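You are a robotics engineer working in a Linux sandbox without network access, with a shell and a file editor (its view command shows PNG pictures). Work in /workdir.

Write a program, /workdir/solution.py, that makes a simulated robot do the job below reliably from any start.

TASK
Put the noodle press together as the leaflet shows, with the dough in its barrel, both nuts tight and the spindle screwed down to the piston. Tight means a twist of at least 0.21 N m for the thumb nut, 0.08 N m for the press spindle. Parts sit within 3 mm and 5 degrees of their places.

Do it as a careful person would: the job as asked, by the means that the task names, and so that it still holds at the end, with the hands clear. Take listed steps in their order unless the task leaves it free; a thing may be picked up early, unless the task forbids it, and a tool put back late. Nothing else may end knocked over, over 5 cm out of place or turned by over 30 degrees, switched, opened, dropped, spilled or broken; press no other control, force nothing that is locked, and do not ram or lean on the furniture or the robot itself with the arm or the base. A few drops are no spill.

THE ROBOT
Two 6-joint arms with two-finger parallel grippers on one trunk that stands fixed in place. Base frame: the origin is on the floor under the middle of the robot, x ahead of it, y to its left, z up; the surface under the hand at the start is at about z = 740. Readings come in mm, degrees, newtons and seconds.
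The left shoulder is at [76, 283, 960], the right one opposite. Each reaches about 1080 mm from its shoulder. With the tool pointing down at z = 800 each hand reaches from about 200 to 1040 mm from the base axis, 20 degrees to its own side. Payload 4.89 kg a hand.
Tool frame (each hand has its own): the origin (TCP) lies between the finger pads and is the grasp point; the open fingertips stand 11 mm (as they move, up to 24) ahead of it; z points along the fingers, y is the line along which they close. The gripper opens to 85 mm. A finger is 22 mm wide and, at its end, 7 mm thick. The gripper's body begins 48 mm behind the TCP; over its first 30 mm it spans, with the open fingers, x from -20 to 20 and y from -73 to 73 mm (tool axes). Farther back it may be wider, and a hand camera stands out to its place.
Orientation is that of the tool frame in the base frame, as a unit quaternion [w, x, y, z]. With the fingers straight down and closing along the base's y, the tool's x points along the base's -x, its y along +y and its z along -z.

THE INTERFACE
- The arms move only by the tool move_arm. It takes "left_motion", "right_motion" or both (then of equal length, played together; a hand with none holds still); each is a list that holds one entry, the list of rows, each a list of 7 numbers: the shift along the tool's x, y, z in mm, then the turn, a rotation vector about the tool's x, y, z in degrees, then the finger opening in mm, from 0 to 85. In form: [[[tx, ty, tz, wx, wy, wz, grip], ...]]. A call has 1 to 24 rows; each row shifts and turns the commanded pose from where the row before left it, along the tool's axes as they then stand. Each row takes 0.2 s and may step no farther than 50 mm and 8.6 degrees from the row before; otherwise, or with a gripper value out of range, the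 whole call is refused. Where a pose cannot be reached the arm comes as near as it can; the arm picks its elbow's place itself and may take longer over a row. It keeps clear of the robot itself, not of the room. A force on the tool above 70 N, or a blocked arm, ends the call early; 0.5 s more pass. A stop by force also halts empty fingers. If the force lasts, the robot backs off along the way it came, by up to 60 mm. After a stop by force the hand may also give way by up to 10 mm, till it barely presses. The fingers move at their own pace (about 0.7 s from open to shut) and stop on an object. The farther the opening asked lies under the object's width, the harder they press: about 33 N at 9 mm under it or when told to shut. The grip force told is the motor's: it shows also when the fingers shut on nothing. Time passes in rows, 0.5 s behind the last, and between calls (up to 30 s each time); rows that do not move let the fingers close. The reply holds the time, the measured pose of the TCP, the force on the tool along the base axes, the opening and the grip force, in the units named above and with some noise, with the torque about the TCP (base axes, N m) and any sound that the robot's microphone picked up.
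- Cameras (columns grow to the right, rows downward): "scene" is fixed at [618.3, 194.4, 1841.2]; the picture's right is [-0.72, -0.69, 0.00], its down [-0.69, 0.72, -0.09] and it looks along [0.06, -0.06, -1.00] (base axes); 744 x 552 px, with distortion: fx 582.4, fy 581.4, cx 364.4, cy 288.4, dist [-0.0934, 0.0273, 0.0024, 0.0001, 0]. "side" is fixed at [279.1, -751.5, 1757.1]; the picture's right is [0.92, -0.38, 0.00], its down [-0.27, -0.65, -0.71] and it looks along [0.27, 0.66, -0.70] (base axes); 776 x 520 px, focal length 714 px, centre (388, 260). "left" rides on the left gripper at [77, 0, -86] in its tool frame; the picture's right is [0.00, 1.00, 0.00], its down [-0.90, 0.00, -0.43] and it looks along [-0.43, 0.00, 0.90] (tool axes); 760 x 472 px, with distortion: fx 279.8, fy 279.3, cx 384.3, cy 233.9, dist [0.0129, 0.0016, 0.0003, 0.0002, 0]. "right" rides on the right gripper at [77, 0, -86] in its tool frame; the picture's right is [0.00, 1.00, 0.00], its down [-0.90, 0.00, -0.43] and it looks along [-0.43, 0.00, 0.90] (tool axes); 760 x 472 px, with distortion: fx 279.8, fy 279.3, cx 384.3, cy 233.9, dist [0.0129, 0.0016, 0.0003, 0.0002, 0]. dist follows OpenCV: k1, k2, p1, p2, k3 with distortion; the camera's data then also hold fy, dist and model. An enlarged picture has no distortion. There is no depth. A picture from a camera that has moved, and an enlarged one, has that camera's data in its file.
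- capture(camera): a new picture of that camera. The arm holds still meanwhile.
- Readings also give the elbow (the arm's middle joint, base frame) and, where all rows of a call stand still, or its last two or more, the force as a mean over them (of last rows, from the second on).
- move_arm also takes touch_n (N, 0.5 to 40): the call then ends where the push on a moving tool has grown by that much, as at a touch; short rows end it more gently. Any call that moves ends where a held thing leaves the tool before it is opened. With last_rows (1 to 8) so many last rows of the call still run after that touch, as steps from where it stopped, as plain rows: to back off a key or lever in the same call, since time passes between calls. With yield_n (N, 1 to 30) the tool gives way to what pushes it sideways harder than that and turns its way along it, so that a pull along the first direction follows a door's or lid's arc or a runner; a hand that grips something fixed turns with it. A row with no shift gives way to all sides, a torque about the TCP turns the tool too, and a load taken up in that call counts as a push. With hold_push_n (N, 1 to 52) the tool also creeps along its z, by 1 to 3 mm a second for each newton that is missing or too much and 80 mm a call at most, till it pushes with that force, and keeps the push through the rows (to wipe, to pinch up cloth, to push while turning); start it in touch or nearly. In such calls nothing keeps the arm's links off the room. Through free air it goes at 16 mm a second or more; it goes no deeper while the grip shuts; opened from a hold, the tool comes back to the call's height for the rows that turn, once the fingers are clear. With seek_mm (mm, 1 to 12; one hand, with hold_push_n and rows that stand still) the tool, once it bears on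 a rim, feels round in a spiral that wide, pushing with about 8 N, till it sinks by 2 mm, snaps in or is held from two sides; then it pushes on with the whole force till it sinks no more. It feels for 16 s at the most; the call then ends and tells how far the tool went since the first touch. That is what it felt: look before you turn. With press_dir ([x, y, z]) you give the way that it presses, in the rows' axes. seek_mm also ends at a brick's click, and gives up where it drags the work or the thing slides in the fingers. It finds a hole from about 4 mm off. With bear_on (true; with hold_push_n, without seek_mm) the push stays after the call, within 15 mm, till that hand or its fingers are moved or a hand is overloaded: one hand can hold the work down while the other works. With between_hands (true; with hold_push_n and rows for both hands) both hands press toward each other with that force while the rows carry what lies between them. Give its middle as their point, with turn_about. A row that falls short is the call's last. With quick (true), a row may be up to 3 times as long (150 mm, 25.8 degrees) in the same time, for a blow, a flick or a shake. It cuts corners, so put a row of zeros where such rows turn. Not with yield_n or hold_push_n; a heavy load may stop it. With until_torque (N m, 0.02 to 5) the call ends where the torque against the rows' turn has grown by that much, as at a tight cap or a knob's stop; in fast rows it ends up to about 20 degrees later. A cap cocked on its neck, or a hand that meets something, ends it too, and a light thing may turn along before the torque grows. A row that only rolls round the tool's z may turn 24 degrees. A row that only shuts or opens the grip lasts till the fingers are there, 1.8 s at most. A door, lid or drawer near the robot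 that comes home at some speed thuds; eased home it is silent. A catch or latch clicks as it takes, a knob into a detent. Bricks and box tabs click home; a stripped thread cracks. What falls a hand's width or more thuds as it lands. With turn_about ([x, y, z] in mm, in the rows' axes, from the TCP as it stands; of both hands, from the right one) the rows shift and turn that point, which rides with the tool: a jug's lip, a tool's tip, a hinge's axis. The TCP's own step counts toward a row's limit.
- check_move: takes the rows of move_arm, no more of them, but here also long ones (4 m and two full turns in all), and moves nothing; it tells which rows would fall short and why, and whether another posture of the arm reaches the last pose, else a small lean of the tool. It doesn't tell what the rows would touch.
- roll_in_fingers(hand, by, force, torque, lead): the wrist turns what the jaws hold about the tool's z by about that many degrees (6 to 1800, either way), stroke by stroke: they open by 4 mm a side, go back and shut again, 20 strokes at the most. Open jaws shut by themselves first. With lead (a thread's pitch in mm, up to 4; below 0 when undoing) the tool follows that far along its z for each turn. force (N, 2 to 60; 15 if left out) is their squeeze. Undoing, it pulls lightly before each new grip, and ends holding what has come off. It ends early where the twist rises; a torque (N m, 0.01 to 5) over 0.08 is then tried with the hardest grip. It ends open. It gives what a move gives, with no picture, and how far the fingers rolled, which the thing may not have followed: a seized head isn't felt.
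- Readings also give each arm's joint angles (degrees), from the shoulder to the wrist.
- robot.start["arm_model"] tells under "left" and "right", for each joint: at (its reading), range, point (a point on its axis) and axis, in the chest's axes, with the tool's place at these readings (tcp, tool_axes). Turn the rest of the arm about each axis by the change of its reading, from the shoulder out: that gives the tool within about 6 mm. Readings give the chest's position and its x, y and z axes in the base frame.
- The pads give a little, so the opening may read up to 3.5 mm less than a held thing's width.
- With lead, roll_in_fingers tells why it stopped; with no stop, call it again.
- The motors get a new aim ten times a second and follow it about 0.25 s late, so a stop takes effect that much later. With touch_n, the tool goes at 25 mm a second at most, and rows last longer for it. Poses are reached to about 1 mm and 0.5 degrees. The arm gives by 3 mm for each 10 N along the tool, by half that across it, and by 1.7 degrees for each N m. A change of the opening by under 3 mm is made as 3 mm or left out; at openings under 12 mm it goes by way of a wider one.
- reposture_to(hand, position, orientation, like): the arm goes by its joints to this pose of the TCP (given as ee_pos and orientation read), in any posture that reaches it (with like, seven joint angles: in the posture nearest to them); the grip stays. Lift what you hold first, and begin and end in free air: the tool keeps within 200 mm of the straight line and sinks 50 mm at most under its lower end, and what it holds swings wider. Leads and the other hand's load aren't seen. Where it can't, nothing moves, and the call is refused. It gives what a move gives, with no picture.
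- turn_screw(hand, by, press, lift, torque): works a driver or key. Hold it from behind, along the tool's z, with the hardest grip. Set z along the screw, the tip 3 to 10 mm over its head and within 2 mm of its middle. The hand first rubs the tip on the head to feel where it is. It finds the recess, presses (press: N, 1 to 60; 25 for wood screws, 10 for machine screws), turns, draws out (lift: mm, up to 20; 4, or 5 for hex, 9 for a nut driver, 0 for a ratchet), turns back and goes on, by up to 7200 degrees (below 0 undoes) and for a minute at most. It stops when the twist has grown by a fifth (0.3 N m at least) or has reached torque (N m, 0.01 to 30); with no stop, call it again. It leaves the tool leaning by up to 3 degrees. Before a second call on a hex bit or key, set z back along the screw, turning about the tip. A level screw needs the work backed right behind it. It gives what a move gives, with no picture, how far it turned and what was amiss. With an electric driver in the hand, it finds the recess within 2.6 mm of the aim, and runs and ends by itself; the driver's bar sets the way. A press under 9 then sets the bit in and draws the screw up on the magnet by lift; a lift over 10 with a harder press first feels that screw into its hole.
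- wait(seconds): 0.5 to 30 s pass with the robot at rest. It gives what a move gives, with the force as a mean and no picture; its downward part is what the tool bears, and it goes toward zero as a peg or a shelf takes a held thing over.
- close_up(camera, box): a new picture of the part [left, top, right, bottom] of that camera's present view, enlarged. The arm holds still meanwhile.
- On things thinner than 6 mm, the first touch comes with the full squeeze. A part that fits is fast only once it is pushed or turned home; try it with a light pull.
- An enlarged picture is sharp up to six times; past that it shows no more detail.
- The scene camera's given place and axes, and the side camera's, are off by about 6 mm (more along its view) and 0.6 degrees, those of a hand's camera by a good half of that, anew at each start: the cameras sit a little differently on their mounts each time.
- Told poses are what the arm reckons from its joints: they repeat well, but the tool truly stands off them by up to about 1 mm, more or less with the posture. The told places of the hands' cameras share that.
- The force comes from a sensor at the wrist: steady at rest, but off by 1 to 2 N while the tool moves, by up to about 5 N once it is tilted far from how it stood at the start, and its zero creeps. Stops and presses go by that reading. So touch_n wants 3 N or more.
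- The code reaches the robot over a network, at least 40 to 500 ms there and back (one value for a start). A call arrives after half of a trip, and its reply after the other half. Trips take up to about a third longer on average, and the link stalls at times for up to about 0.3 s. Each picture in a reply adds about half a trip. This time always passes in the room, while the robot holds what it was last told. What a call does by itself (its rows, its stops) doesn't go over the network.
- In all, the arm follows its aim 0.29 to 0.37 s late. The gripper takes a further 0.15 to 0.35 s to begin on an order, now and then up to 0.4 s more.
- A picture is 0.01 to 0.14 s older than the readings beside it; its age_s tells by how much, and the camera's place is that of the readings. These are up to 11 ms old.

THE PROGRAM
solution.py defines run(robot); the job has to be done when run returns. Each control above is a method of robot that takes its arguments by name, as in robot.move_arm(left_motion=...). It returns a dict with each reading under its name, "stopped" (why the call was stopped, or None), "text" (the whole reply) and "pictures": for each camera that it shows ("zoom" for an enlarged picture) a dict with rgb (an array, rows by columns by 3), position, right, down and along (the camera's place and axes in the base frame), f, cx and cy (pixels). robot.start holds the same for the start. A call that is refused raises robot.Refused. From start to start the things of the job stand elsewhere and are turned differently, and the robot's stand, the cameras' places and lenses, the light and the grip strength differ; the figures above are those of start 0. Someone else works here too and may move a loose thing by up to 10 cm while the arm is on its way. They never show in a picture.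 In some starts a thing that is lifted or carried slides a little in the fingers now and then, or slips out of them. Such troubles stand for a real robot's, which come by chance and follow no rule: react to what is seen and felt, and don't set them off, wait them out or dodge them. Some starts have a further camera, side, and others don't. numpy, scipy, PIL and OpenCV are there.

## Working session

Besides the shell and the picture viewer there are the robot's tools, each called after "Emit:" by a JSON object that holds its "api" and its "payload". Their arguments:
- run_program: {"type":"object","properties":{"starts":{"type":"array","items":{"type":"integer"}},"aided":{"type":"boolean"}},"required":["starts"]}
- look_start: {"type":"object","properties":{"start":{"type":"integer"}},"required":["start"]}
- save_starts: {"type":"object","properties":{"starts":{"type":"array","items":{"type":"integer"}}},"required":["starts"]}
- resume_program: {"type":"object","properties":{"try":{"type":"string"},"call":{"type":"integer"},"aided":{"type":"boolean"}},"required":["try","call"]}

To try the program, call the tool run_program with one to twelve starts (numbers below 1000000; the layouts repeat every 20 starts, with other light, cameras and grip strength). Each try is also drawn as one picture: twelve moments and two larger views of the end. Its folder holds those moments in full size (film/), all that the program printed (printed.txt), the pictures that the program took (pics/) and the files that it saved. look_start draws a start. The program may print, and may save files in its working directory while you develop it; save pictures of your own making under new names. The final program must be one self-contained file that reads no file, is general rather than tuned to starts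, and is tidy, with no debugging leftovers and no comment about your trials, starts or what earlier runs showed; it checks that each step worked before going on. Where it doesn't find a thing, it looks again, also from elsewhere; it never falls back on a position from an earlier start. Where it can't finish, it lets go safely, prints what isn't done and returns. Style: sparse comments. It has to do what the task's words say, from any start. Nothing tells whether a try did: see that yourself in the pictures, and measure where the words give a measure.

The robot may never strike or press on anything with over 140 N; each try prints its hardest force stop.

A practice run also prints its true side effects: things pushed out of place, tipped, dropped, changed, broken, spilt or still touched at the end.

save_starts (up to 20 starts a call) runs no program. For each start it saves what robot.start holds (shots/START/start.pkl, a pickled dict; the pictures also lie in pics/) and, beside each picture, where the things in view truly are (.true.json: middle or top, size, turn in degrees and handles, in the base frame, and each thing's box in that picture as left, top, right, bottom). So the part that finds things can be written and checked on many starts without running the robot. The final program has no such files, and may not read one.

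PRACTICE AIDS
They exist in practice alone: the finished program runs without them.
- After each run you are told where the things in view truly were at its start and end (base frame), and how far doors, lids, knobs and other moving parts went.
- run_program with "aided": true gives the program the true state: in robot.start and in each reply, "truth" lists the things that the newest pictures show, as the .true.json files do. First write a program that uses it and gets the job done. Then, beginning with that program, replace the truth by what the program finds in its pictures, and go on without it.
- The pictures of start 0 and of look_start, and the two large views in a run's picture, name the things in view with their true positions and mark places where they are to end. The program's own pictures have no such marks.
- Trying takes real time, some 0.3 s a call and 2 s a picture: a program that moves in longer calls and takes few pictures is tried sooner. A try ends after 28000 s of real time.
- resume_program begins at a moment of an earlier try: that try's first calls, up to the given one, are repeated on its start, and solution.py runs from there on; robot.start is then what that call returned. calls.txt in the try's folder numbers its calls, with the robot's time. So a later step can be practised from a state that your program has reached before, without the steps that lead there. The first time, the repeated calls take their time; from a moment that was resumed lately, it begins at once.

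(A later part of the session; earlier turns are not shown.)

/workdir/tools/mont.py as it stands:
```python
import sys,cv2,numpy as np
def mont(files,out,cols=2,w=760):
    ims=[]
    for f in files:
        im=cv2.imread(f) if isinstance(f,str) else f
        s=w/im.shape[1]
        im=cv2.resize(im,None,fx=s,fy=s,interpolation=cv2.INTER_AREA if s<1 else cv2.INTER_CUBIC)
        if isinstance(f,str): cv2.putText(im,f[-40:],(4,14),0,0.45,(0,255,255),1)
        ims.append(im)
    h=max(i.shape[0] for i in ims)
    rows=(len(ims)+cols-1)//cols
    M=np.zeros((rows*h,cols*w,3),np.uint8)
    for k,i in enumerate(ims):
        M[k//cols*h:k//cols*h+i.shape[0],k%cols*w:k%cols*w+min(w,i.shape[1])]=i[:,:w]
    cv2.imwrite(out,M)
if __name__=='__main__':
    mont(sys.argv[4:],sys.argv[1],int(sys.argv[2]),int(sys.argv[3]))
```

View /workdir/view/a.png

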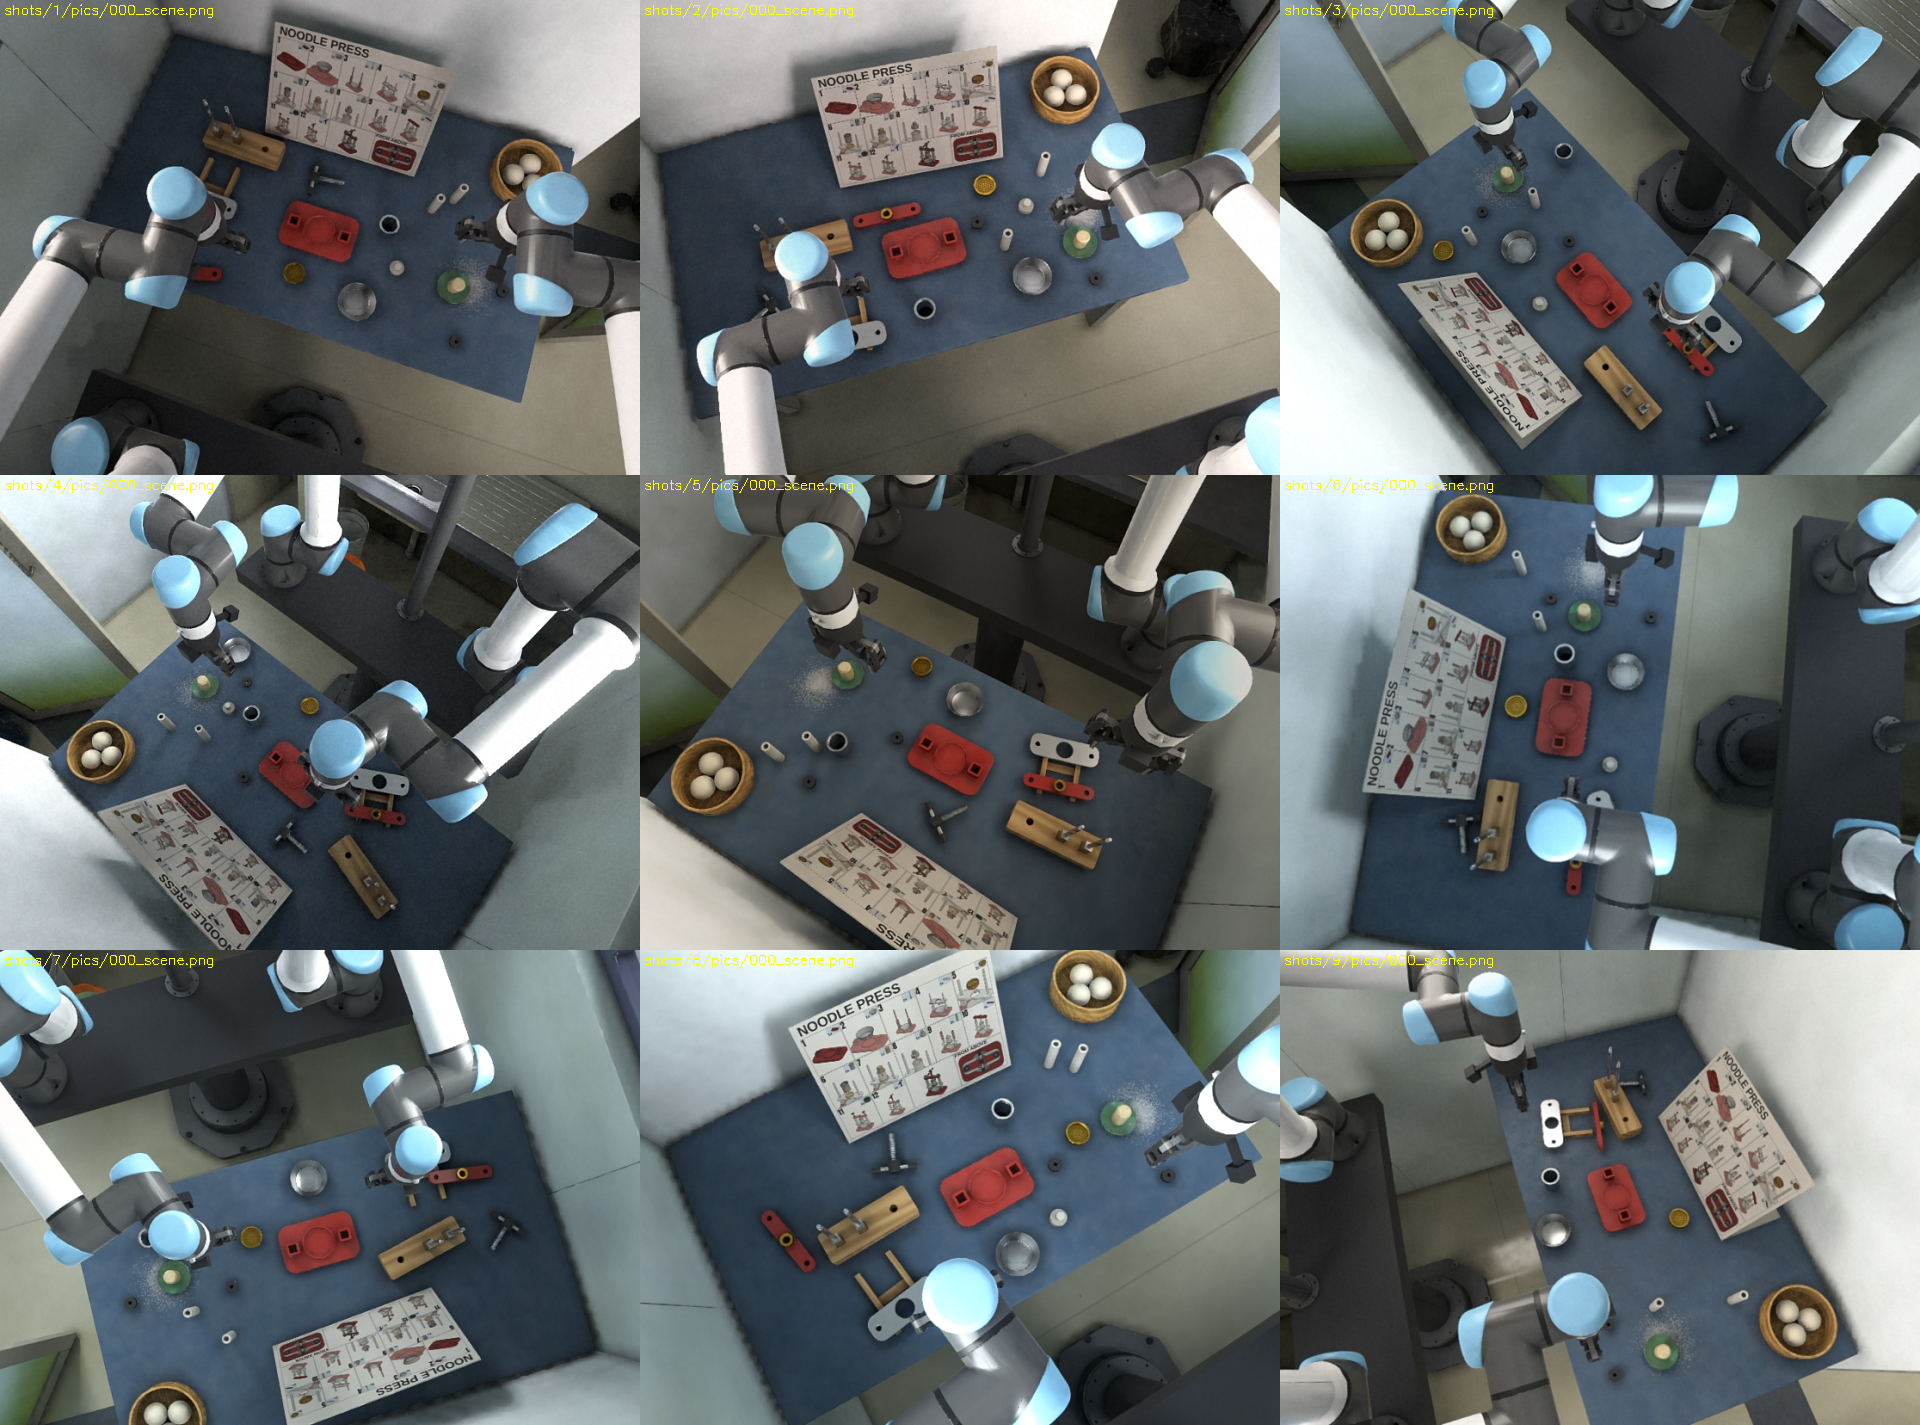

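View /workdir/view/b.png

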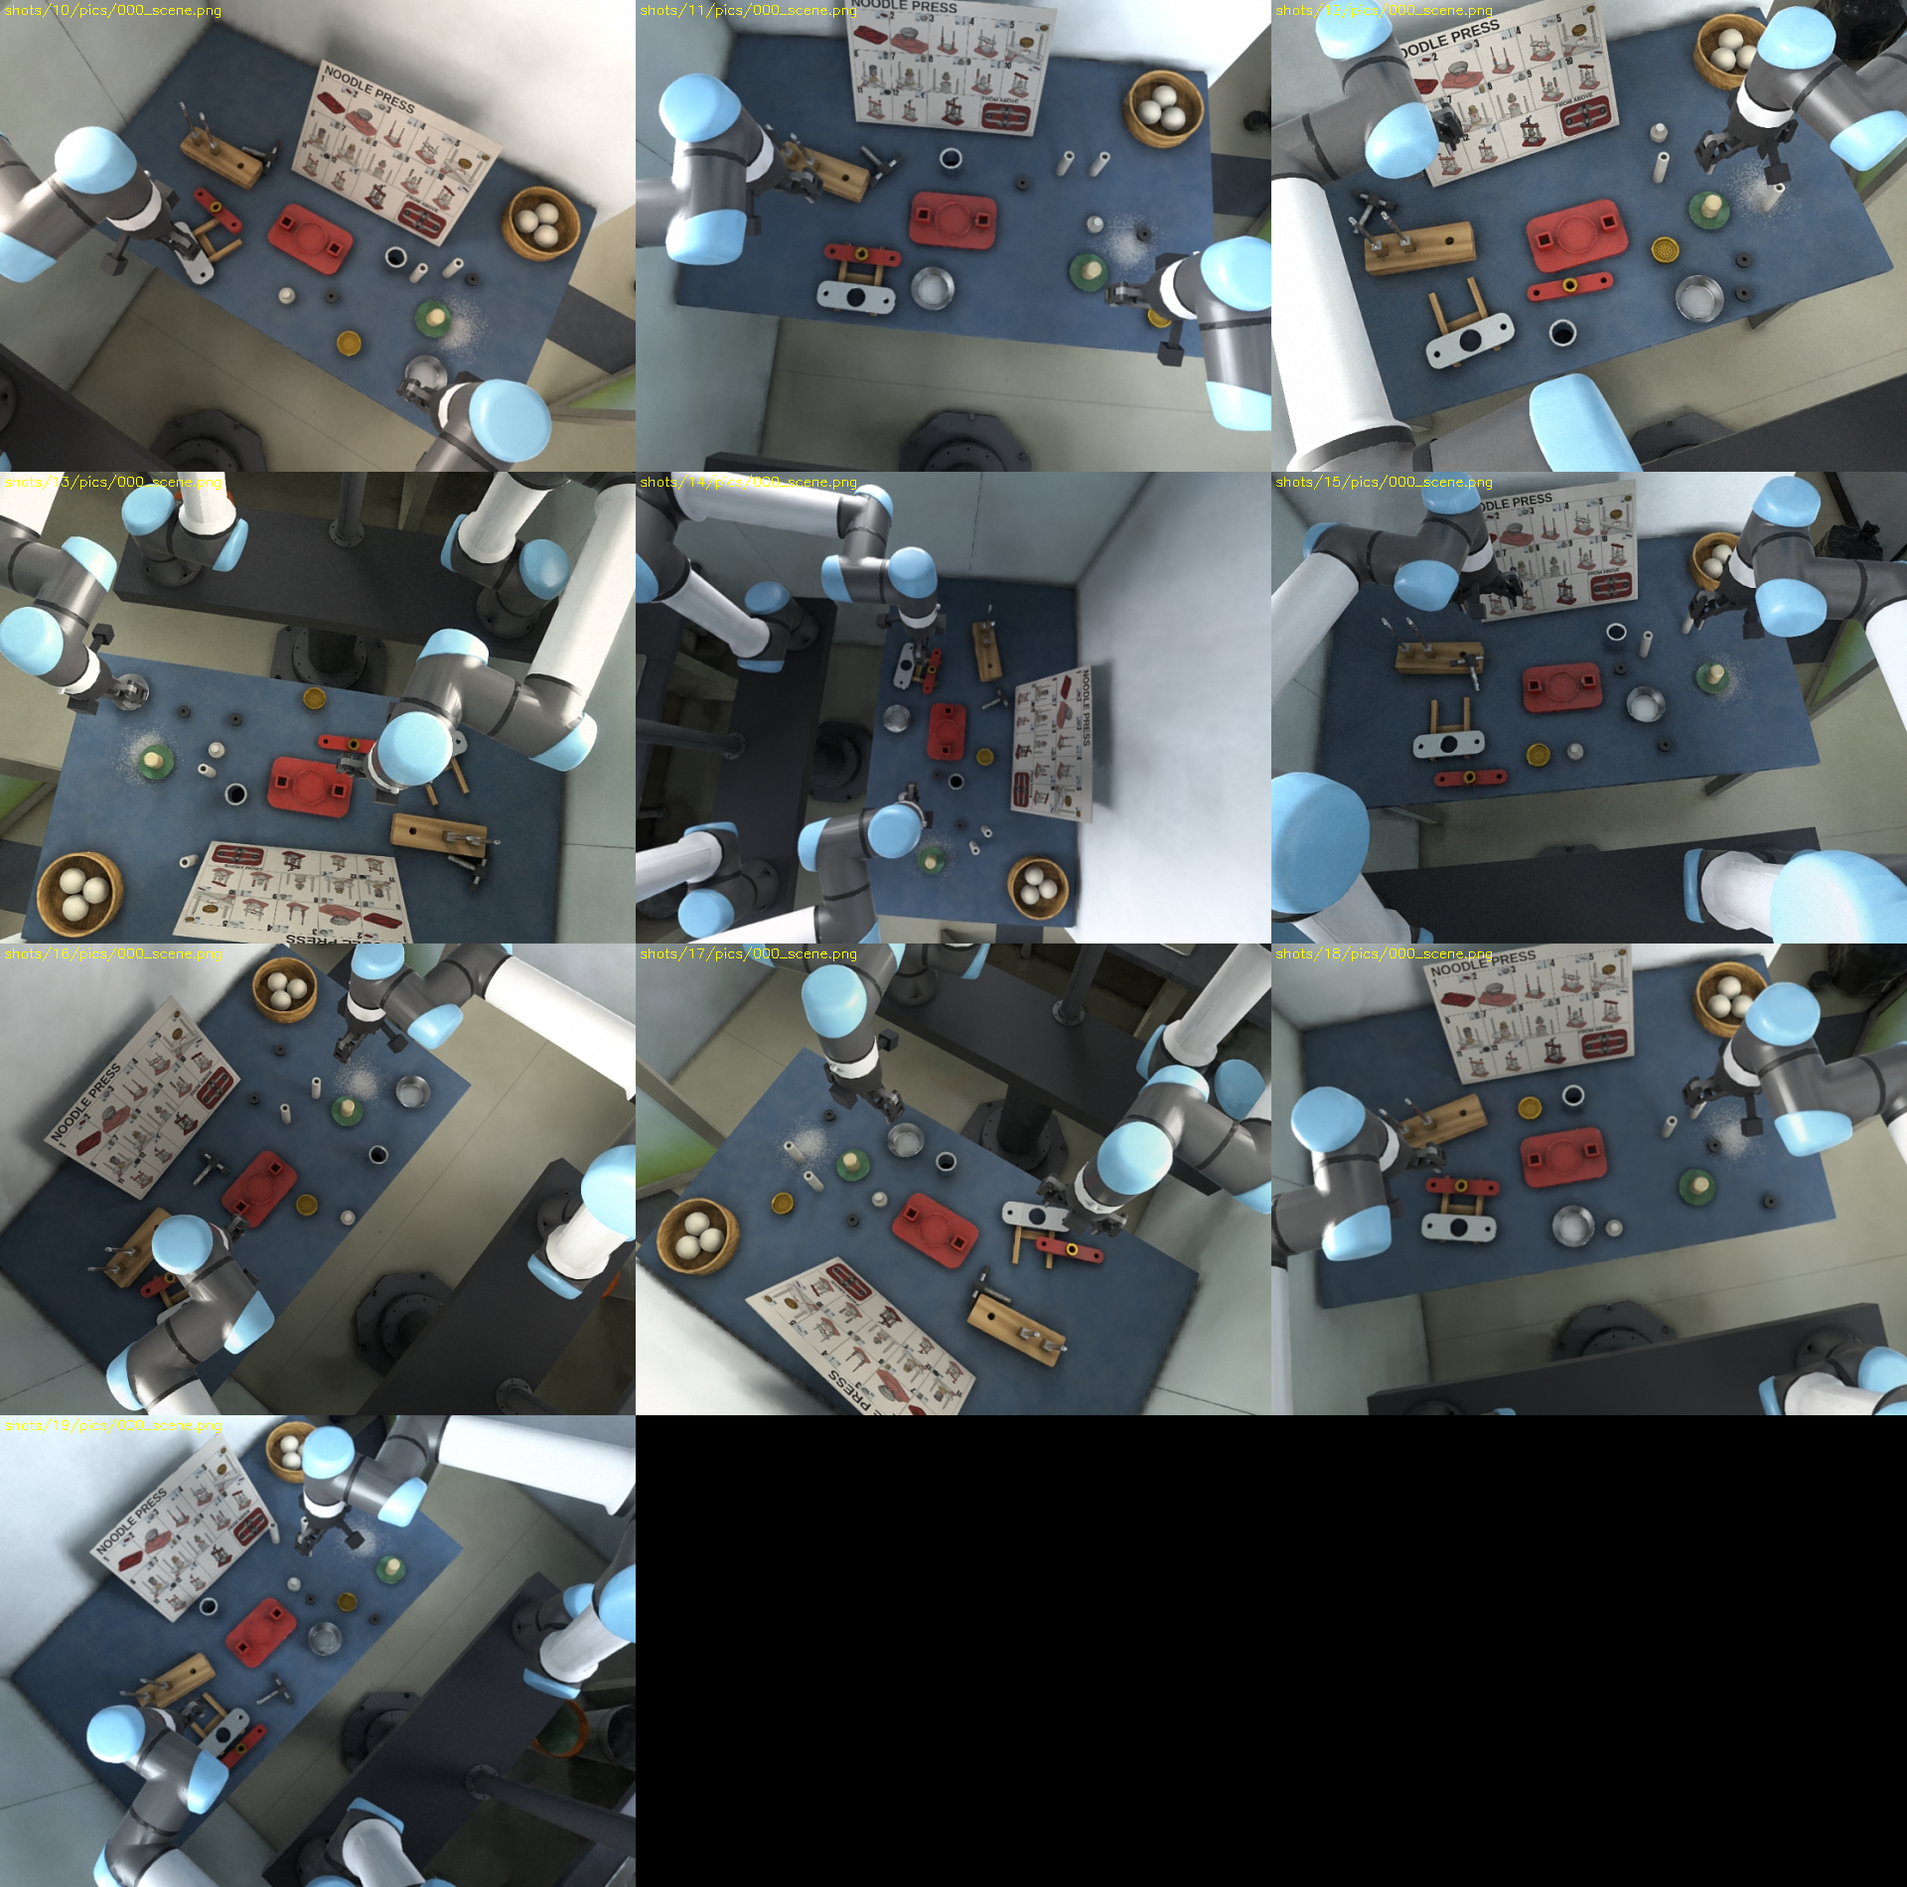

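```bash
cd /workdir; cat > tools/truth.py <<'E'
import json,glob
def truth(s):
    T={}
    for f in glob.glob(f'/workdir/shots/{s}/pics/*.true.json'):
        for t in json.load(open(f))['things']:
            T[(t['name'],tuple(t.get('centre',t.get('top',[]))))]=t
    return [T[k] for k in sorted(T)]
E
python3 - <<'E'
import sys; sys.path.insert(0,'tools')
from truth import truth
import collections
D=collections.defaultdict(list)
for s in range(20):
    for t in truth(s): D[t['name']].append((s,t))
for n,l in D.items():
    print(n, set(tuple(t['size']) for s,t in l), set(t['tilt'] for s,t in l), set(k for s,t in l for k in t)-{'name','centre','size','yaw','tilt','foot_top_z','box'})
    if n in('bridge bar','press spindle','column holder','cradle plate'):
        print('   ',' | '.join(f"{s}:{[int(c) for c in t['centre']]} {t['yaw']:.0f} {t['tilt']}" for s,t in l))
    else:
        import numpy as np
        c=np.array([t['centre'] for s,t in l]); print('   ',len(l),c.min(0),c.max(0))
E
cat > solution.py <<'E'
import numpy as np, cv2
def run(robot):
    p = robot.start['pictures']['scene']
    for i,b in enumerate([[230,0,500,170],[240,0,370,90],[330,0,500,90],[240,50,370,160],[330,50,500,170]]):
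        r = robot.close_up(camera='scene', box=b)
        z=r['pictures']['zoom']
        print({k:(v if k!='rgb' else v.shape) for k,v in z.items()})
    print(r['text'])
    print(r.keys())
E
```

```text
barrel {(49.0, 49.0, 62.0)} {0} set()
    20 [ 419. -245.  771.] [837. 243. 771.]
brass die {(54.0, 54.0, 21.0)} {0} set()
    20 [ 350. -356.  750.] [901. 184. 750.]
bridge bar {(168.0, 32.0, 22.0)} {0, 7, 8, 10, 11, 90} set()
    0:[683, 539, 751] 7 0 | 1:[453, 436, 751] -74 0 | 2:[817, 175, 751] 88 0 | 3:[584, 428, 767] -88 0 | 4:[504, 306, 767] -61 0 | 5:[500, 365, 767] -75 0 | 6:[630, 400, 766] 93 11 | 7:[592, 553, 761] -98 7 | 8:[815, 594, 751] 13 0 | 9:[790, 242, 756] -101 90 | 10:[704, 243, 765] 76 10 | 11:[609, 299, 767] -91 0 | 12:[512, 203, 751] 84 0 | 13:[446, 95, 751] -88 0 | 14:[543, 316, 767] -99 0 | 15:[355, 188, 751] -93 0 | 16:[727, 322, 767] -110 0 | 17:[484, 306, 762] 110 8 | 18:[579, 297, 767] -103 0 | 19:[422, 372, 751] -91 0
column {(18.0, 18.0, 198.0)} {0} set()
    40 [602. 274. 847.] [861. 535. 847.]
column holder {(210.0, 70.0, 38.0)} {0} set()
    0:[734, 386, 759] -100 0 | 5:[605, 402, 759] -87 0 | 6:[829, 342, 759] -89 0 | 7:[743, 402, 759] -77 0 | 8:[756, 424, 759] -87 0 | 12:[669, 465, 759] -97 0 | 15:[667, 259, 759] -96 0 | 19:[675, 376, 759] -104 0
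cradle plate {(168.0, 56.0, 8.0)} {0} set()
    0:[509, 416, 760] -119 0 | 1:[640, 462, 760] -93 0 | 2:[541, 331, 760] -94 0 | 3:[491, 424, 760] -88 0 | 4:[423, 260, 760] -61 0 | 5:[410, 341, 760] -75 0 | 6:[567, 307, 760] -63 0 | 7:[521, 460, 760] -92 0 | 8:[566, 439, 760] -81 0 | 9:[656, 291, 760] -101 0 | 10:[579, 238, 760] -116 0 | 11:[516, 301, 760] -91 0 | 12:[462, 411, 760] -83 0 | 13:[432, 282, 760] -61 0 | 14:[451, 330, 760] -99 0 | 15:[437, 235, 760] -91 0 | 16:[640, 353, 760] -110 0 | 17:[454, 200, 760] -67 0 | 18:[489, 318, 760] -103 0 | 19:[482, 380, 760] -90 0
dough roll {(33.0, 33.0, 50.0)} {0} set()
    20 [ 471. -416.  769.] [ 737. -115.  769.]
piston {(37.0, 37.0, 36.0)} {0} set()
    20 [ 394. -224.  758.] [794. 161. 758.]
plate rest {(92.0, 150.0, 16.0)} {0} set()
    15 [460. 218. 748.] [698. 460. 748.]
press spindle {(28.0, 115.0, 92.0)} {48, 90} set()
    0:[813, 272, 754] -172 90 | 1:[797, 184, 754] -85 90 | 2:[655, 519, 754] 119 90 | 3:[647, 594, 754] -108 90 | 4:[699, 179, 754] 89 90 | 5:[681, 174, 754] 145 90 | 6:[913, 379, 754] 104 90 | 7:[765, 607, 754] -50 90 | 8:[877, 305, 754] -22 90 | 9:[939, 359, 754] 77 90 | 10:[890, 241, 754] 100 90 | 11:[835, 301, 754] 51 90 | 12:[778, 559, 754] 142 90 | 13:[680, 390, 754] -106 90 | 14:[764, 223, 754] 121 90 | 15:[608, 172, 775] 20 48 | 16:[846, 68, 754] 91 90 | 17:[664, 200, 754] 6 90 | 18:[721, 476, 754] -172 90 | 19:[463, 214, 754] 76 90
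spacer tube {(22.0, 22.0, 94.0)} {0} set()
    40 [ 562. -381.  787.] [950. -41. 787.]
steel dish {(92.0, 90.0, 29.0)} {0} set()
    20 [ 380. -456.  755.] [797. 181. 755.]
thumb nut {(30.0, 30.0, 17.0)} {0} set()
    40 [ 388. -425.  748.] [923.  18. 748.]
saucer {(84.0, 82.0, 12.0)} {0} set()
    13 [ 488. -411.  746.] [ 737. -115.  746.]
press foot {(190.0, 120.0, 38.0)} {0} set()
    4 [560. -40. 759.] [710.  60. 759.]
```

Emit:
{"api": "run_program", "payload": {"starts": [11], "aided": true}}

```text
start 11: the program ran to its end; ended at 3 s after 5 calls; force stops 0; side effects: none; picture: runs/002_start11/film.png
truly, at the start (base frame, mm): steel dish middle [551.0, 138.0, 755.0], turned 65.0 degrees; column middle [813.0, 486.0, 847.0], turned -105.0 degrees; spacer tube middle [861.0, -203.0, 787.0], turned -109.0 degrees; column middle [798.0, 433.0, 847.0], turned -105.0 degrees; spacer tube middle [855.0, -126.0, 787.0], turned -68.0 degrees; cradle plate middle [516.0, 301.0, 760.0], turned -91.0 degrees; bridge bar middle [609.0, 299.0, 767.0], turned -91.0 degrees; brass die middle [541.0, -356.0, 750.0], turned 103.0 degrees; barrel middle [837.0, 127.0, 771.0], turned 156.0 degrees; dough roll middle [622.0, -198.0, 769.0], turned -72.0 degrees; piston middle [732.0, -208.0, 758.0], turned -49.0 degrees; thumb nut middle [812.0, -39.0, 748.0], turned 63.0 degrees; thumb nut middle [719.0, -320.0, 748.0], turned 33.0 degrees; press spindle middle [835.0, 301.0, 754.0], turned 51.0 degrees; saucer middle [622.0, -198.0, 746.0], turned -72.0 degrees; plate rest middle [559.0, 300.0, 748.0], turned -91.0 degrees
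truly, at the end (base frame, mm): steel dish middle [551.0, 138.0, 755.0], turned 65.0 degrees; column middle [813.0, 486.0, 847.0], turned -105.0 degrees; spacer tube middle [861.0, -203.0, 787.0], turned -109.0 degrees; column middle [798.0, 433.0, 847.0], turned -105.0 degrees; spacer tube middle [855.0, -126.0, 787.0], turned -68.0 degrees; cradle plate middle [516.0, 301.0, 760.0], turned -91.0 degrees; bridge bar middle [609.0, 299.0, 767.0], turned -91.0 degrees; brass die middle [541.0, -356.0, 750.0], turned 103.0 degrees; barrel middle [837.0, 127.0, 771.0], turned 156.0 degrees; dough roll middle [622.0, -198.0, 769.0], turned -72.0 degrees; piston middle [732.0, -208.0, 758.0], turned -49.0 degrees; thumb nut middle [812.0, -39.0, 748.0], turned 63.0 degrees; thumb nut middle [719.0, -320.0, 748.0], turned 33.0 degrees; press spindle middle [835.0, 301.0, 754.0], turned 51.0 degrees; saucer middle [622.0, -198.0, 746.0], turned -72.0 degrees; plate rest middle [559.0, 300.0, 748.0], turned -91.0 degrees
{'position': array([ 412.7,   80.6, 1826.1]), 'right': array([ 0.0995, -0.995 ,  0.    ]), 'down': array([-0.9724, -0.0972, -0.2122]), 'along': array([ 0.2112,  0.0211, -0.9772]), 'f': 1559.1, 'cx': 370.4, 'cy': 824.2, 'age_s': 0.065, 'rgb': (552, 744, 3)}
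{'position': array([ 412.7,   80.6, 1826.1]), 'right': array([ 0.0995, -0.995 ,  0.    ]), 'down': array([-0.9724, -0.0972, -0.2122]), 'along': array([ 0.2112,  0.0211, -0.9772]), 'f': 3240.3, 'cx': 712.0, 'cy': 1663.6, 'age_s': 0.042, 'rgb': (552, 744, 3)}
{'position': array([ 412.7,   80.6, 1826.1]), 'right': array([ 0.0995, -0.995 ,  0.    ]), 'down': array([-0.9724, -0.0972, -0.2122]), 'along': array([ 0.2112,  0.0211, -0.9772]), 'f': 2478.8, 'cx': 150.0, 'cy': 1310.4, 'age_s': 0.056, 'rgb': (552, 744, 3)}
{'position': array([ 412.7,   80.6, 1826.1]), 'right': array([ 0.0995, -0.995 ,  0.    ]), 'down': array([-0.9724, -0.0972, -0.2122]), 'along': array([ 0.2112,  0.0211, -0.9772]), 'f': 2797.5, 'cx': 663.2, 'cy': 1172.7, 'age_s': 0.053, 'rgb': (552, 744, 3)}
{'position': array([ 412.7,   80.6, 1826.1]), 'right': array([ 0.0995, -0.995 ,  0.    ]), 'down': array([-0.9724, -0.0972, -0.2122]), 'along': array([ 0.2112,  0.0211, -0.9772]), 'f': 2496.7, 'cx': 149.9, 'cy': 1055.0, 'age_s': 0.044, 'rgb': (552, 744, 3)}
4.28 times; it has an f, cx and cy of its own
dict_keys(['stopped', 'text', '4.28 times; it has an f, cx and cy of its own', 'truth', 'pictures'])
```

```bash
cd /workdir; ls -R runs/002_start11; cat runs/002_start11/calls.txt; python3 tools/mont.py view/a.png 2 900 runs/002_start11/pics/*zoom*.png
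```

```text
runs/002_start11:
calls.txt
film
film.png
pics
printed.txt
solution.py

runs/002_start11/film:
00_0s.png
01_0s.png
02_0s.png
03_0s.png
04_0s.png
05_0s.png
06_3s.png
07_3s.png
08_3s.png
09_3s.png
10_3s.png
11_3s.png

runs/002_start11/pics:
000_left.json
000_left.png
000_right.json
000_right.png
000_scene.json
000_scene.png
000_side.json
000_side.png
001_zoom.json
001_zoom.png
002_zoom.json
002_zoom.png
003_zoom.json
003_zoom.png
004_zoom.json
004_zoom.png
005_zoom.json
005_zoom.png
1 0.2 s close_up
2 0.7 s close_up
3 1.2 s close_up
4 1.7 s close_up
5 2.3 s close_up
```

View /workdir/view/a.png

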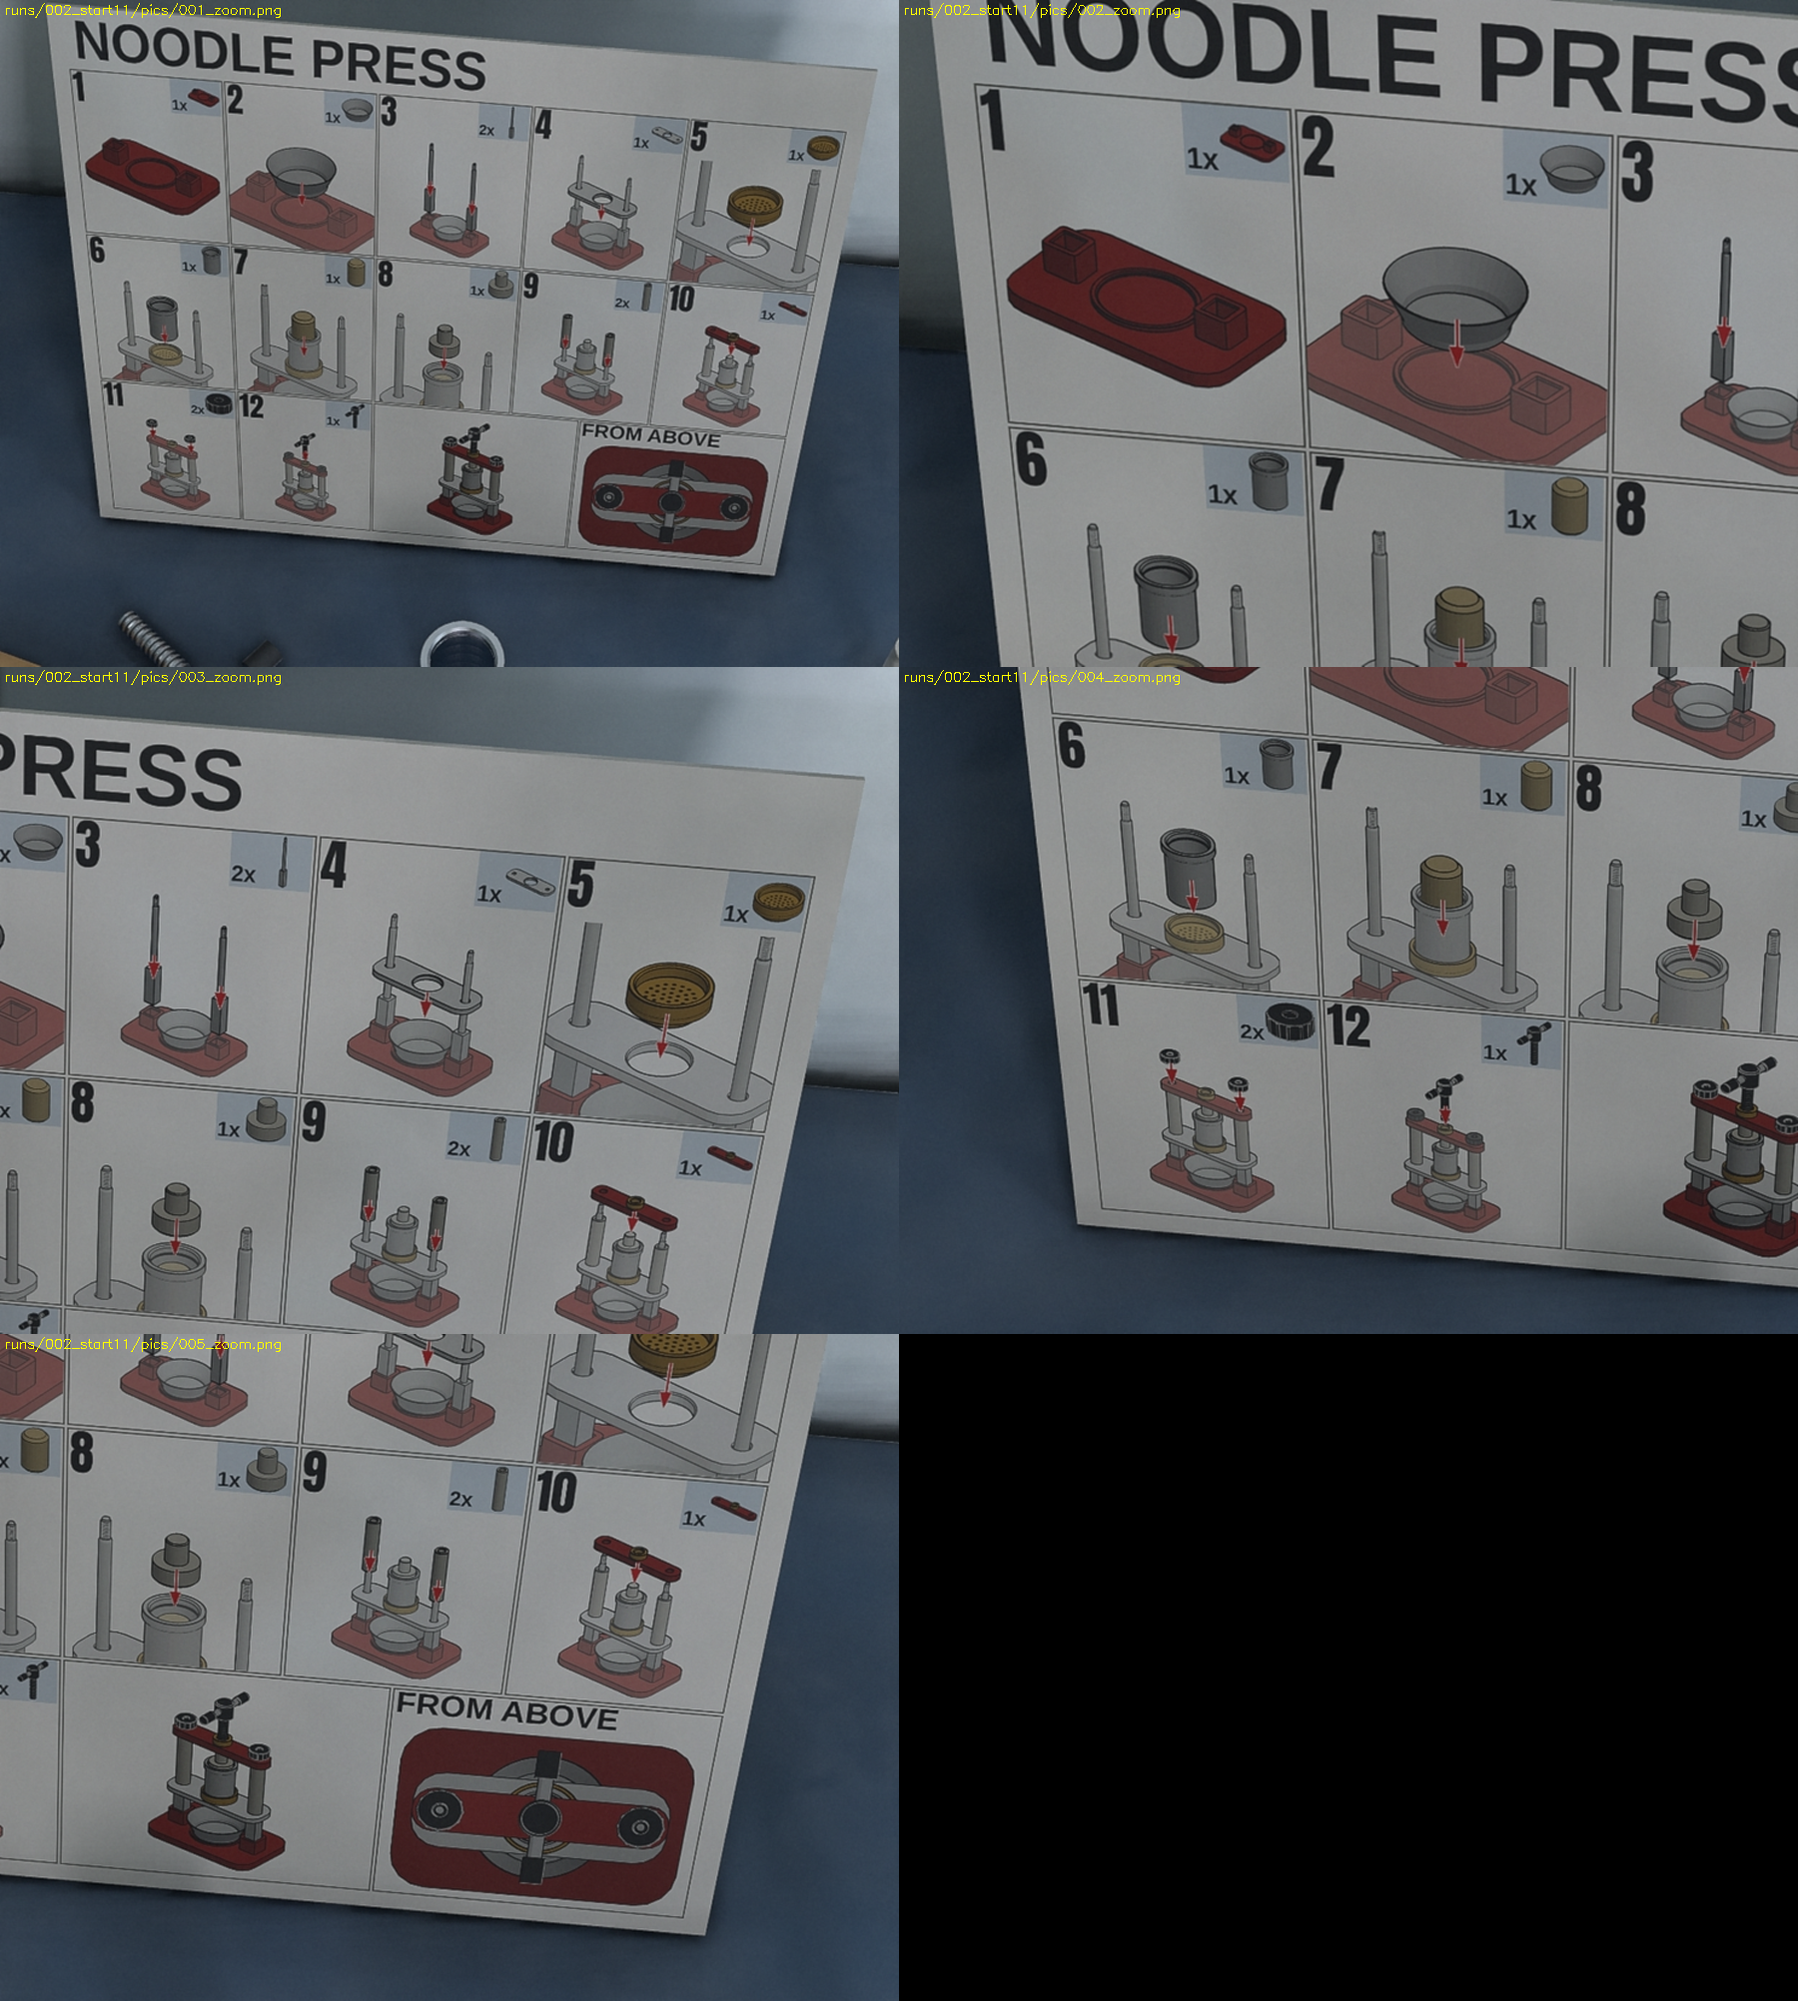

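```bash
cd /workdir
mkdir -p exp; cat > exp/lib0.py <<'E'
import numpy as np, cv2, time, pickle, os
from scipy.spatial.transform import Rotation as Rot
def rv(v): return Rot.from_rotvec(np.radians(v)).as_matrix()
def down(yaw=0): return rv([0,0,yaw])@np.diag([-1.,1,-1])
class Arm:
    def __init__(s,robot,side,st):
        s.r=robot; s.side=side; s.st=st; s.grip=85. if st[side+'_gripper_force']<3 else 0.
    def upd(s,r):
        s.st.update({k:v for k,v in r.items()}); return r
    @property
    def p(s): return np.array(s.st[s.side+'_ee_pos'],float)
    @property
    def R(s):
        q=s.st[s.side+'_orientation']; return Rot.from_quat([q[1],q[2],q[3],q[0]]).as_matrix()
    @property
    def F(s): return np.array(s.st[s.side+'_wrist_force'])
    @property
    def M(s): return np.array(s.st[s.side+'_moment'])
    @property
    def w(s): return s.st[s.side+'_grip_width']
    def info(s,tag=''):
        print(tag,'t',s.st['t'],'p',s.p,'F',s.F,'M',s.M,'w',s.w,'gf',s.st[s.side+'_gripper_force'],'q',s.st[s.side+'_joint angles'],'stop',s.st['stopped'])
    def rows(s,rows,**kw):
        for i in range(0,len(rows),24):
            r=s.upd(s.r.move_arm(**{s.side+'_motion':[[[float(x) for x in row] for row in rows[i:i+24]]]},**kw))
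            if r['stopped']: break
        return r
    def go(s,p=None,R=None,grip=None,step=40,turn=8,**kw):
        if grip is not None: s.grip=grip
        p0,R0=s.p,s.R
        p=p0 if p is None else np.array(p,float); R=R0 if R is None else R
        w=np.degrees(Rot.from_matrix(R0.T@R).as_rotvec())
        n=int(max(1,np.ceil(np.linalg.norm(p-p0)/step),np.ceil(np.linalg.norm(w)/turn)))
        rows=[]
        for i in range(n):
            rows.append([*((R0@rv(w*i/n)).T@(p-p0)/n),*(w/n),s.grip])
        return s.rows(rows,**kw)
    def setgrip(s,g):
        s.grip=g; return s.rows([[0,0,0,0,0,0,g]])
    def cap(s): return s.r.capture(camera=s.side)['pictures'][s.side]
    def zoom(s,X,rad):
        R,p=s.R,s.p
        c=p+R@[77,0,-86]; A=R@np.array([[0,1,0],[-.902,0,-.4316],[-.4316,0,.902]]).T
        v=A.T@(np.array(X)-c); u=v[:2]/v[2]*280+[384,234]; h=max(rad/v[2]*280,39)
        b=[u[0]-h*1.61,u[1]-h,u[0]+h*1.61,u[1]+h]
        return s.r.close_up(camera=s.side,box=[int(x) for x in np.clip(b,0,[760,472,760,472])])['pictures']['zoom']
    def aim(s,X,R,dist):
        c=np.array(X)-R@np.array([-.4316,0,.902])*dist
        return s.go(c-R@[77,0,-86],R)
def fixzoom(robot,cam,pic,X,rad):
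    A=np.array([pic['right'],pic['down'],pic['along']]); v=A@(np.array(X)-pic['position'])
    u=v[:2]/v[2]*pic['f']+[pic['cx'],pic['cy']]; h=rad/v[2]*pic['f']
    return robot.close_up(camera=cam,box=[int(u[0]-h*1.35),int(u[1]-h),int(u[0]+h*1.35),int(u[1]+h)])['pictures']['zoom']
def arms(robot):
    st=dict(robot.start)
    if 'left_ee_pos' not in st: st.update(robot.wait(seconds=0.5))
    return Arm(robot,'left',st),Arm(robot,'right',st)
E
cat exp/lib0.py - > solution.py <<'E'
def run(robot):
    L,Rr=arms(robot)
    print([ (t['name'],t['centre']) for t in robot.start['truth']])
    t=time.time()
    r=Rr.go([500,-250,1050],down(0)); print('real',time.time()-t); print(r['text']); print(r.keys(), list(r['pictures']))
    for i in range(3):
        r=Rr.rows([[0,0,0,0,0,0,85]]); Rr.info()
    for i in range(3):
        t=time.time(); r=robot.capture(camera='right'); p=r['pictures']['right']; print(time.time()-t,p['position'],p['right'],p['along'],Rr.R.T@(p['position']-Rr.p))
    print(r['text'],r.keys())
    for yaw in (45,90,-45,-90):
        t=time.time();Rr.go([600,-200,1000],down(yaw)); Rr.info(); print('real',time.time()-t)
        p=Rr.cap(); print(p['position'],Rr.R.T@(p['position']-Rr.p),Rr.R.T@p['along'],Rr.R.T@p['right'])
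        Rr.upd(robot.wait(seconds=0.5)); Rr.info()
        p=Rr.cap(); print(p['position'],Rr.R.T@(p['position']-Rr.p),Rr.R.T@p['along'],Rr.R.T@p['right'])
    print(robot.check_move(right_motion=[[[0,0,0,0,80,0,85],[900,0,0,0,0,0,85]]]))
    side=robot.start['pictures']['side']; sc=robot.start['pictures']['scene']
    L.go([500,500,1100],down(0))
    Rr.go([600,-100,1050],down(0))
    Rr.go([560,50,1050],rv([90,0,0])@down(0)); Rr.info()
    fixzoom(robot,'scene',sc,Rr.p-Rr.R[:,2]*70+Rr.R[:,0]*20,110)
    Rr.setgrip(0); Rr.info()
    fixzoom(robot,'scene',sc,Rr.p-Rr.R[:,2]*70+Rr.R[:,0]*20,110)
    Rr.go(None,Rr.R@rv([0,0,90])); Rr.info()
    fixzoom(robot,'scene',sc,Rr.p-Rr.R[:,2]*70,110)
    Rr.setgrip(85)
    fixzoom(robot,'scene',sc,Rr.p-Rr.R[:,2]*70,110)
    robot.capture(camera='scene');robot.capture(camera='side')
E
```

```text
(no output)
```

Emit:
{"api": "run_program", "payload": {"starts": [11], "aided": true}}

```text
start 11: the program ran to its end; ended at 46 s after 36 calls; force stops 0; side effects: none; picture: runs/003_start11/film.png
truly, at the start (base frame, mm): steel dish middle [551.0, 138.0, 755.0], turned 65.0 degrees; column middle [813.0, 486.0, 847.0], turned -105.0 degrees; spacer tube middle [861.0, -203.0, 787.0], turned -109.0 degrees; column middle [798.0, 433.0, 847.0], turned -105.0 degrees; spacer tube middle [855.0, -126.0, 787.0], turned -68.0 degrees; cradle plate middle [516.0, 301.0, 760.0], turned -91.0 degrees; bridge bar middle [609.0, 299.0, 767.0], turned -91.0 degrees; brass die middle [541.0, -356.0, 750.0], turned 103.0 degrees; barrel middle [837.0, 127.0, 771.0], turned 156.0 degrees; dough roll middle [622.0, -198.0, 769.0], turned -72.0 degrees; piston middle [732.0, -208.0, 758.0], turned -49.0 degrees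; thumb nut middle [812.0, -39.0, 748.0], turned 63.0 degrees; thumb nut middle [719.0, -320.0, 748.0], turned 33.0 degrees; press spindle middle [835.0, 301.0, 754.0], turned 51.0 degrees; saucer middle [622.0, -198.0, 746.0], turned -72.0 degrees; plate rest middle [559.0, 300.0, 748.0], turned -91.0 degrees
truly, at the end (base frame, mm): steel dish middle [551.0, 138.0, 755.0], turned 65.0 degrees; column middle [813.0, 486.0, 847.0], turned -105.0 degrees; spacer tube middle [861.0, -203.0, 787.0], turned -109.0 degrees; column middle [798.0, 433.0, 847.0], turned -105.0 degrees; spacer tube middle [855.0, -126.0, 787.0], turned -68.0 degrees; cradle plate middle [516.0, 301.0, 760.0], turned -91.0 degrees; bridge bar middle [609.0, 299.0, 767.0], turned -91.0 degrees; brass die middle [541.0, -356.0, 750.0], turned 103.0 degrees; barrel middle [837.0, 127.0, 771.0], turned 156.0 degrees; dough roll middle [622.0, -198.0, 769.0], turned -72.0 degrees; piston middle [732.0, -208.0, 758.0], turned -49.0 degrees; thumb nut middle [812.0, -39.0, 748.0], turned 63.0 degrees; thumb nut middle [719.0, -320.0, 748.0], turned 33.0 degrees; press spindle middle [835.0, 301.0, 754.0], turned 51.0 degrees; press foot middle [710.0, 110.0, 759.0], turned -90.0 degrees; plate rest middle [559.0, 300.0, 748.0], turned -91.0 degrees
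, 847.0], 'size': [18.0, 18.0, 198.0], 'yaw': -105.0, 'tilt': 0, 'foot_top_z': [748.0, 946.0]}, {'name': 'spacer tube', 'centre': [861.0, -203.0, 787.0], 'size': [22.0, 22.0, 94.0], 'yaw': -109.0, 'tilt': 0, 'foot_top_z': [740.0, 834.0]}, {'name': 'column', 'centre': [798.0, 433.0, 847.0], 'size': [18.0, 18.0, 198.0], 'yaw': -105.0, 'tilt': 0, 'foot_top_z': [748.0, 946.0]}, {'name': 'spacer tube', 'centre': [855.0, -126.0, 787.0], 'size': [22.0, 22.0, 94.0], 'yaw': -68.0, 'tilt': 0, 'foot_top_z': [740.0, 834.0]}, {'name': 'cradle plate', 'centre': [516.0, 301.0, 760.0], 'size': [168.0, 56.0, 8.0], 'yaw': -91.0, 'tilt': 0, 'foot_top_z': [756.0, 764.0]}, {'name': 'bridge bar', 'centre': [609.0, 299.0, 767.0], 'size': [168.0, 32.0, 22.0], 'yaw': -91.0, 'tilt': 0, 'foot_top_z': [756.0, 778.0]}, {'name': 'brass die', 'centre': [541.0, -356.0, 750.0], 'size': [54.0, 54.0, 21.0], 'yaw': 103.0, 'tilt': 0, 'foot_top_z': [740.0, 761.0]}, {'name': 'barrel', 'centre': [837.0, 127.0, 771.0], 'size': [49.0, 49.0, 62.0], 'yaw': 156.0, 'tilt': 0, 'foot_top_z': [740.0, 802.0]}, {'name': 'dough roll', 'centre': [622.0, -198.0, 769.0], 'size': [33.0, 33.0, 50.0], 'yaw': -72.0, 'tilt': 0, 'foot_top_z': [744.0, 794.0]}, {'name': 'piston', 'centre': [732.0, -208.0, 758.0], 'size': [37.0, 37.0, 36.0], 'yaw': -49.0, 'tilt': 0, 'foot_top_z': [740.0, 776.0]}, {'name': 'thumb nut', 'centre': [812.0, -39.0, 748.0], 'size': [30.0, 30.0, 17.0], 'yaw': 63.0, 'tilt': 0, 'foot_top_z': [740.0, 757.0]}, {'name': 'thumb nut', 'centre': [719.0, -320.0, 748.0], 'size': [30.0, 30.0, 17.0], 'yaw': 33.0, 'tilt': 0, 'foot_top_z': [740.0, 757.0]}, {'name': 'press spindle', 'centre': [835.0, 301.0, 754.0], 'size': [28.0, 115.0, 92.0], 'yaw': 51.0, 'tilt': 90, 'foot_top_z': [740.0, 768.0]}, {'name': 'saucer', 'centre':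 [622.0, -198.0, 746.0], 'size': [84.0, 82.0, 12.0], 'yaw': -72.0, 'tilt': 0, 'foot_top_z': [740.0, 752.0]}, {'name': 'plate rest', 'centre': [559.0, 300.0, 748.0], 'size': [92.0, 150.0, 16.0], 'yaw': -91.0, 'tilt': 0, 'foot_top_z': [740.0, 756.0]}], 'pictures': {}}
 t 34.6 p [ 560.3   49.6 1049.8] F [-0.4  1.6  2.1] M [-0.14 -0.04  0.07] w 85.1 gf 0.0 q [10.4, 44.2, 0.0, 99.0, 232.6, 10.5, 89.5] stop None
 t 38.0 p [ 560.9   50.7 1049.9] F [0.3 1.7 1.6] M [-0.07 -0.08  0.18] w 0.0 gf 26.0 q [10.4, 44.6, 0.0, 98.4, 233.2, 10.4, 90.5] stop None
 t 41.9 p [ 561.    49.5 1050.2] F [-0.4  2.3  1.2] M [-0.07 -0.05  0.07] w 0.0 gf 26.0 q [10.3, 43.2, 0.0, 100.2, 228.1, 10.3, 174.8] stop None
```

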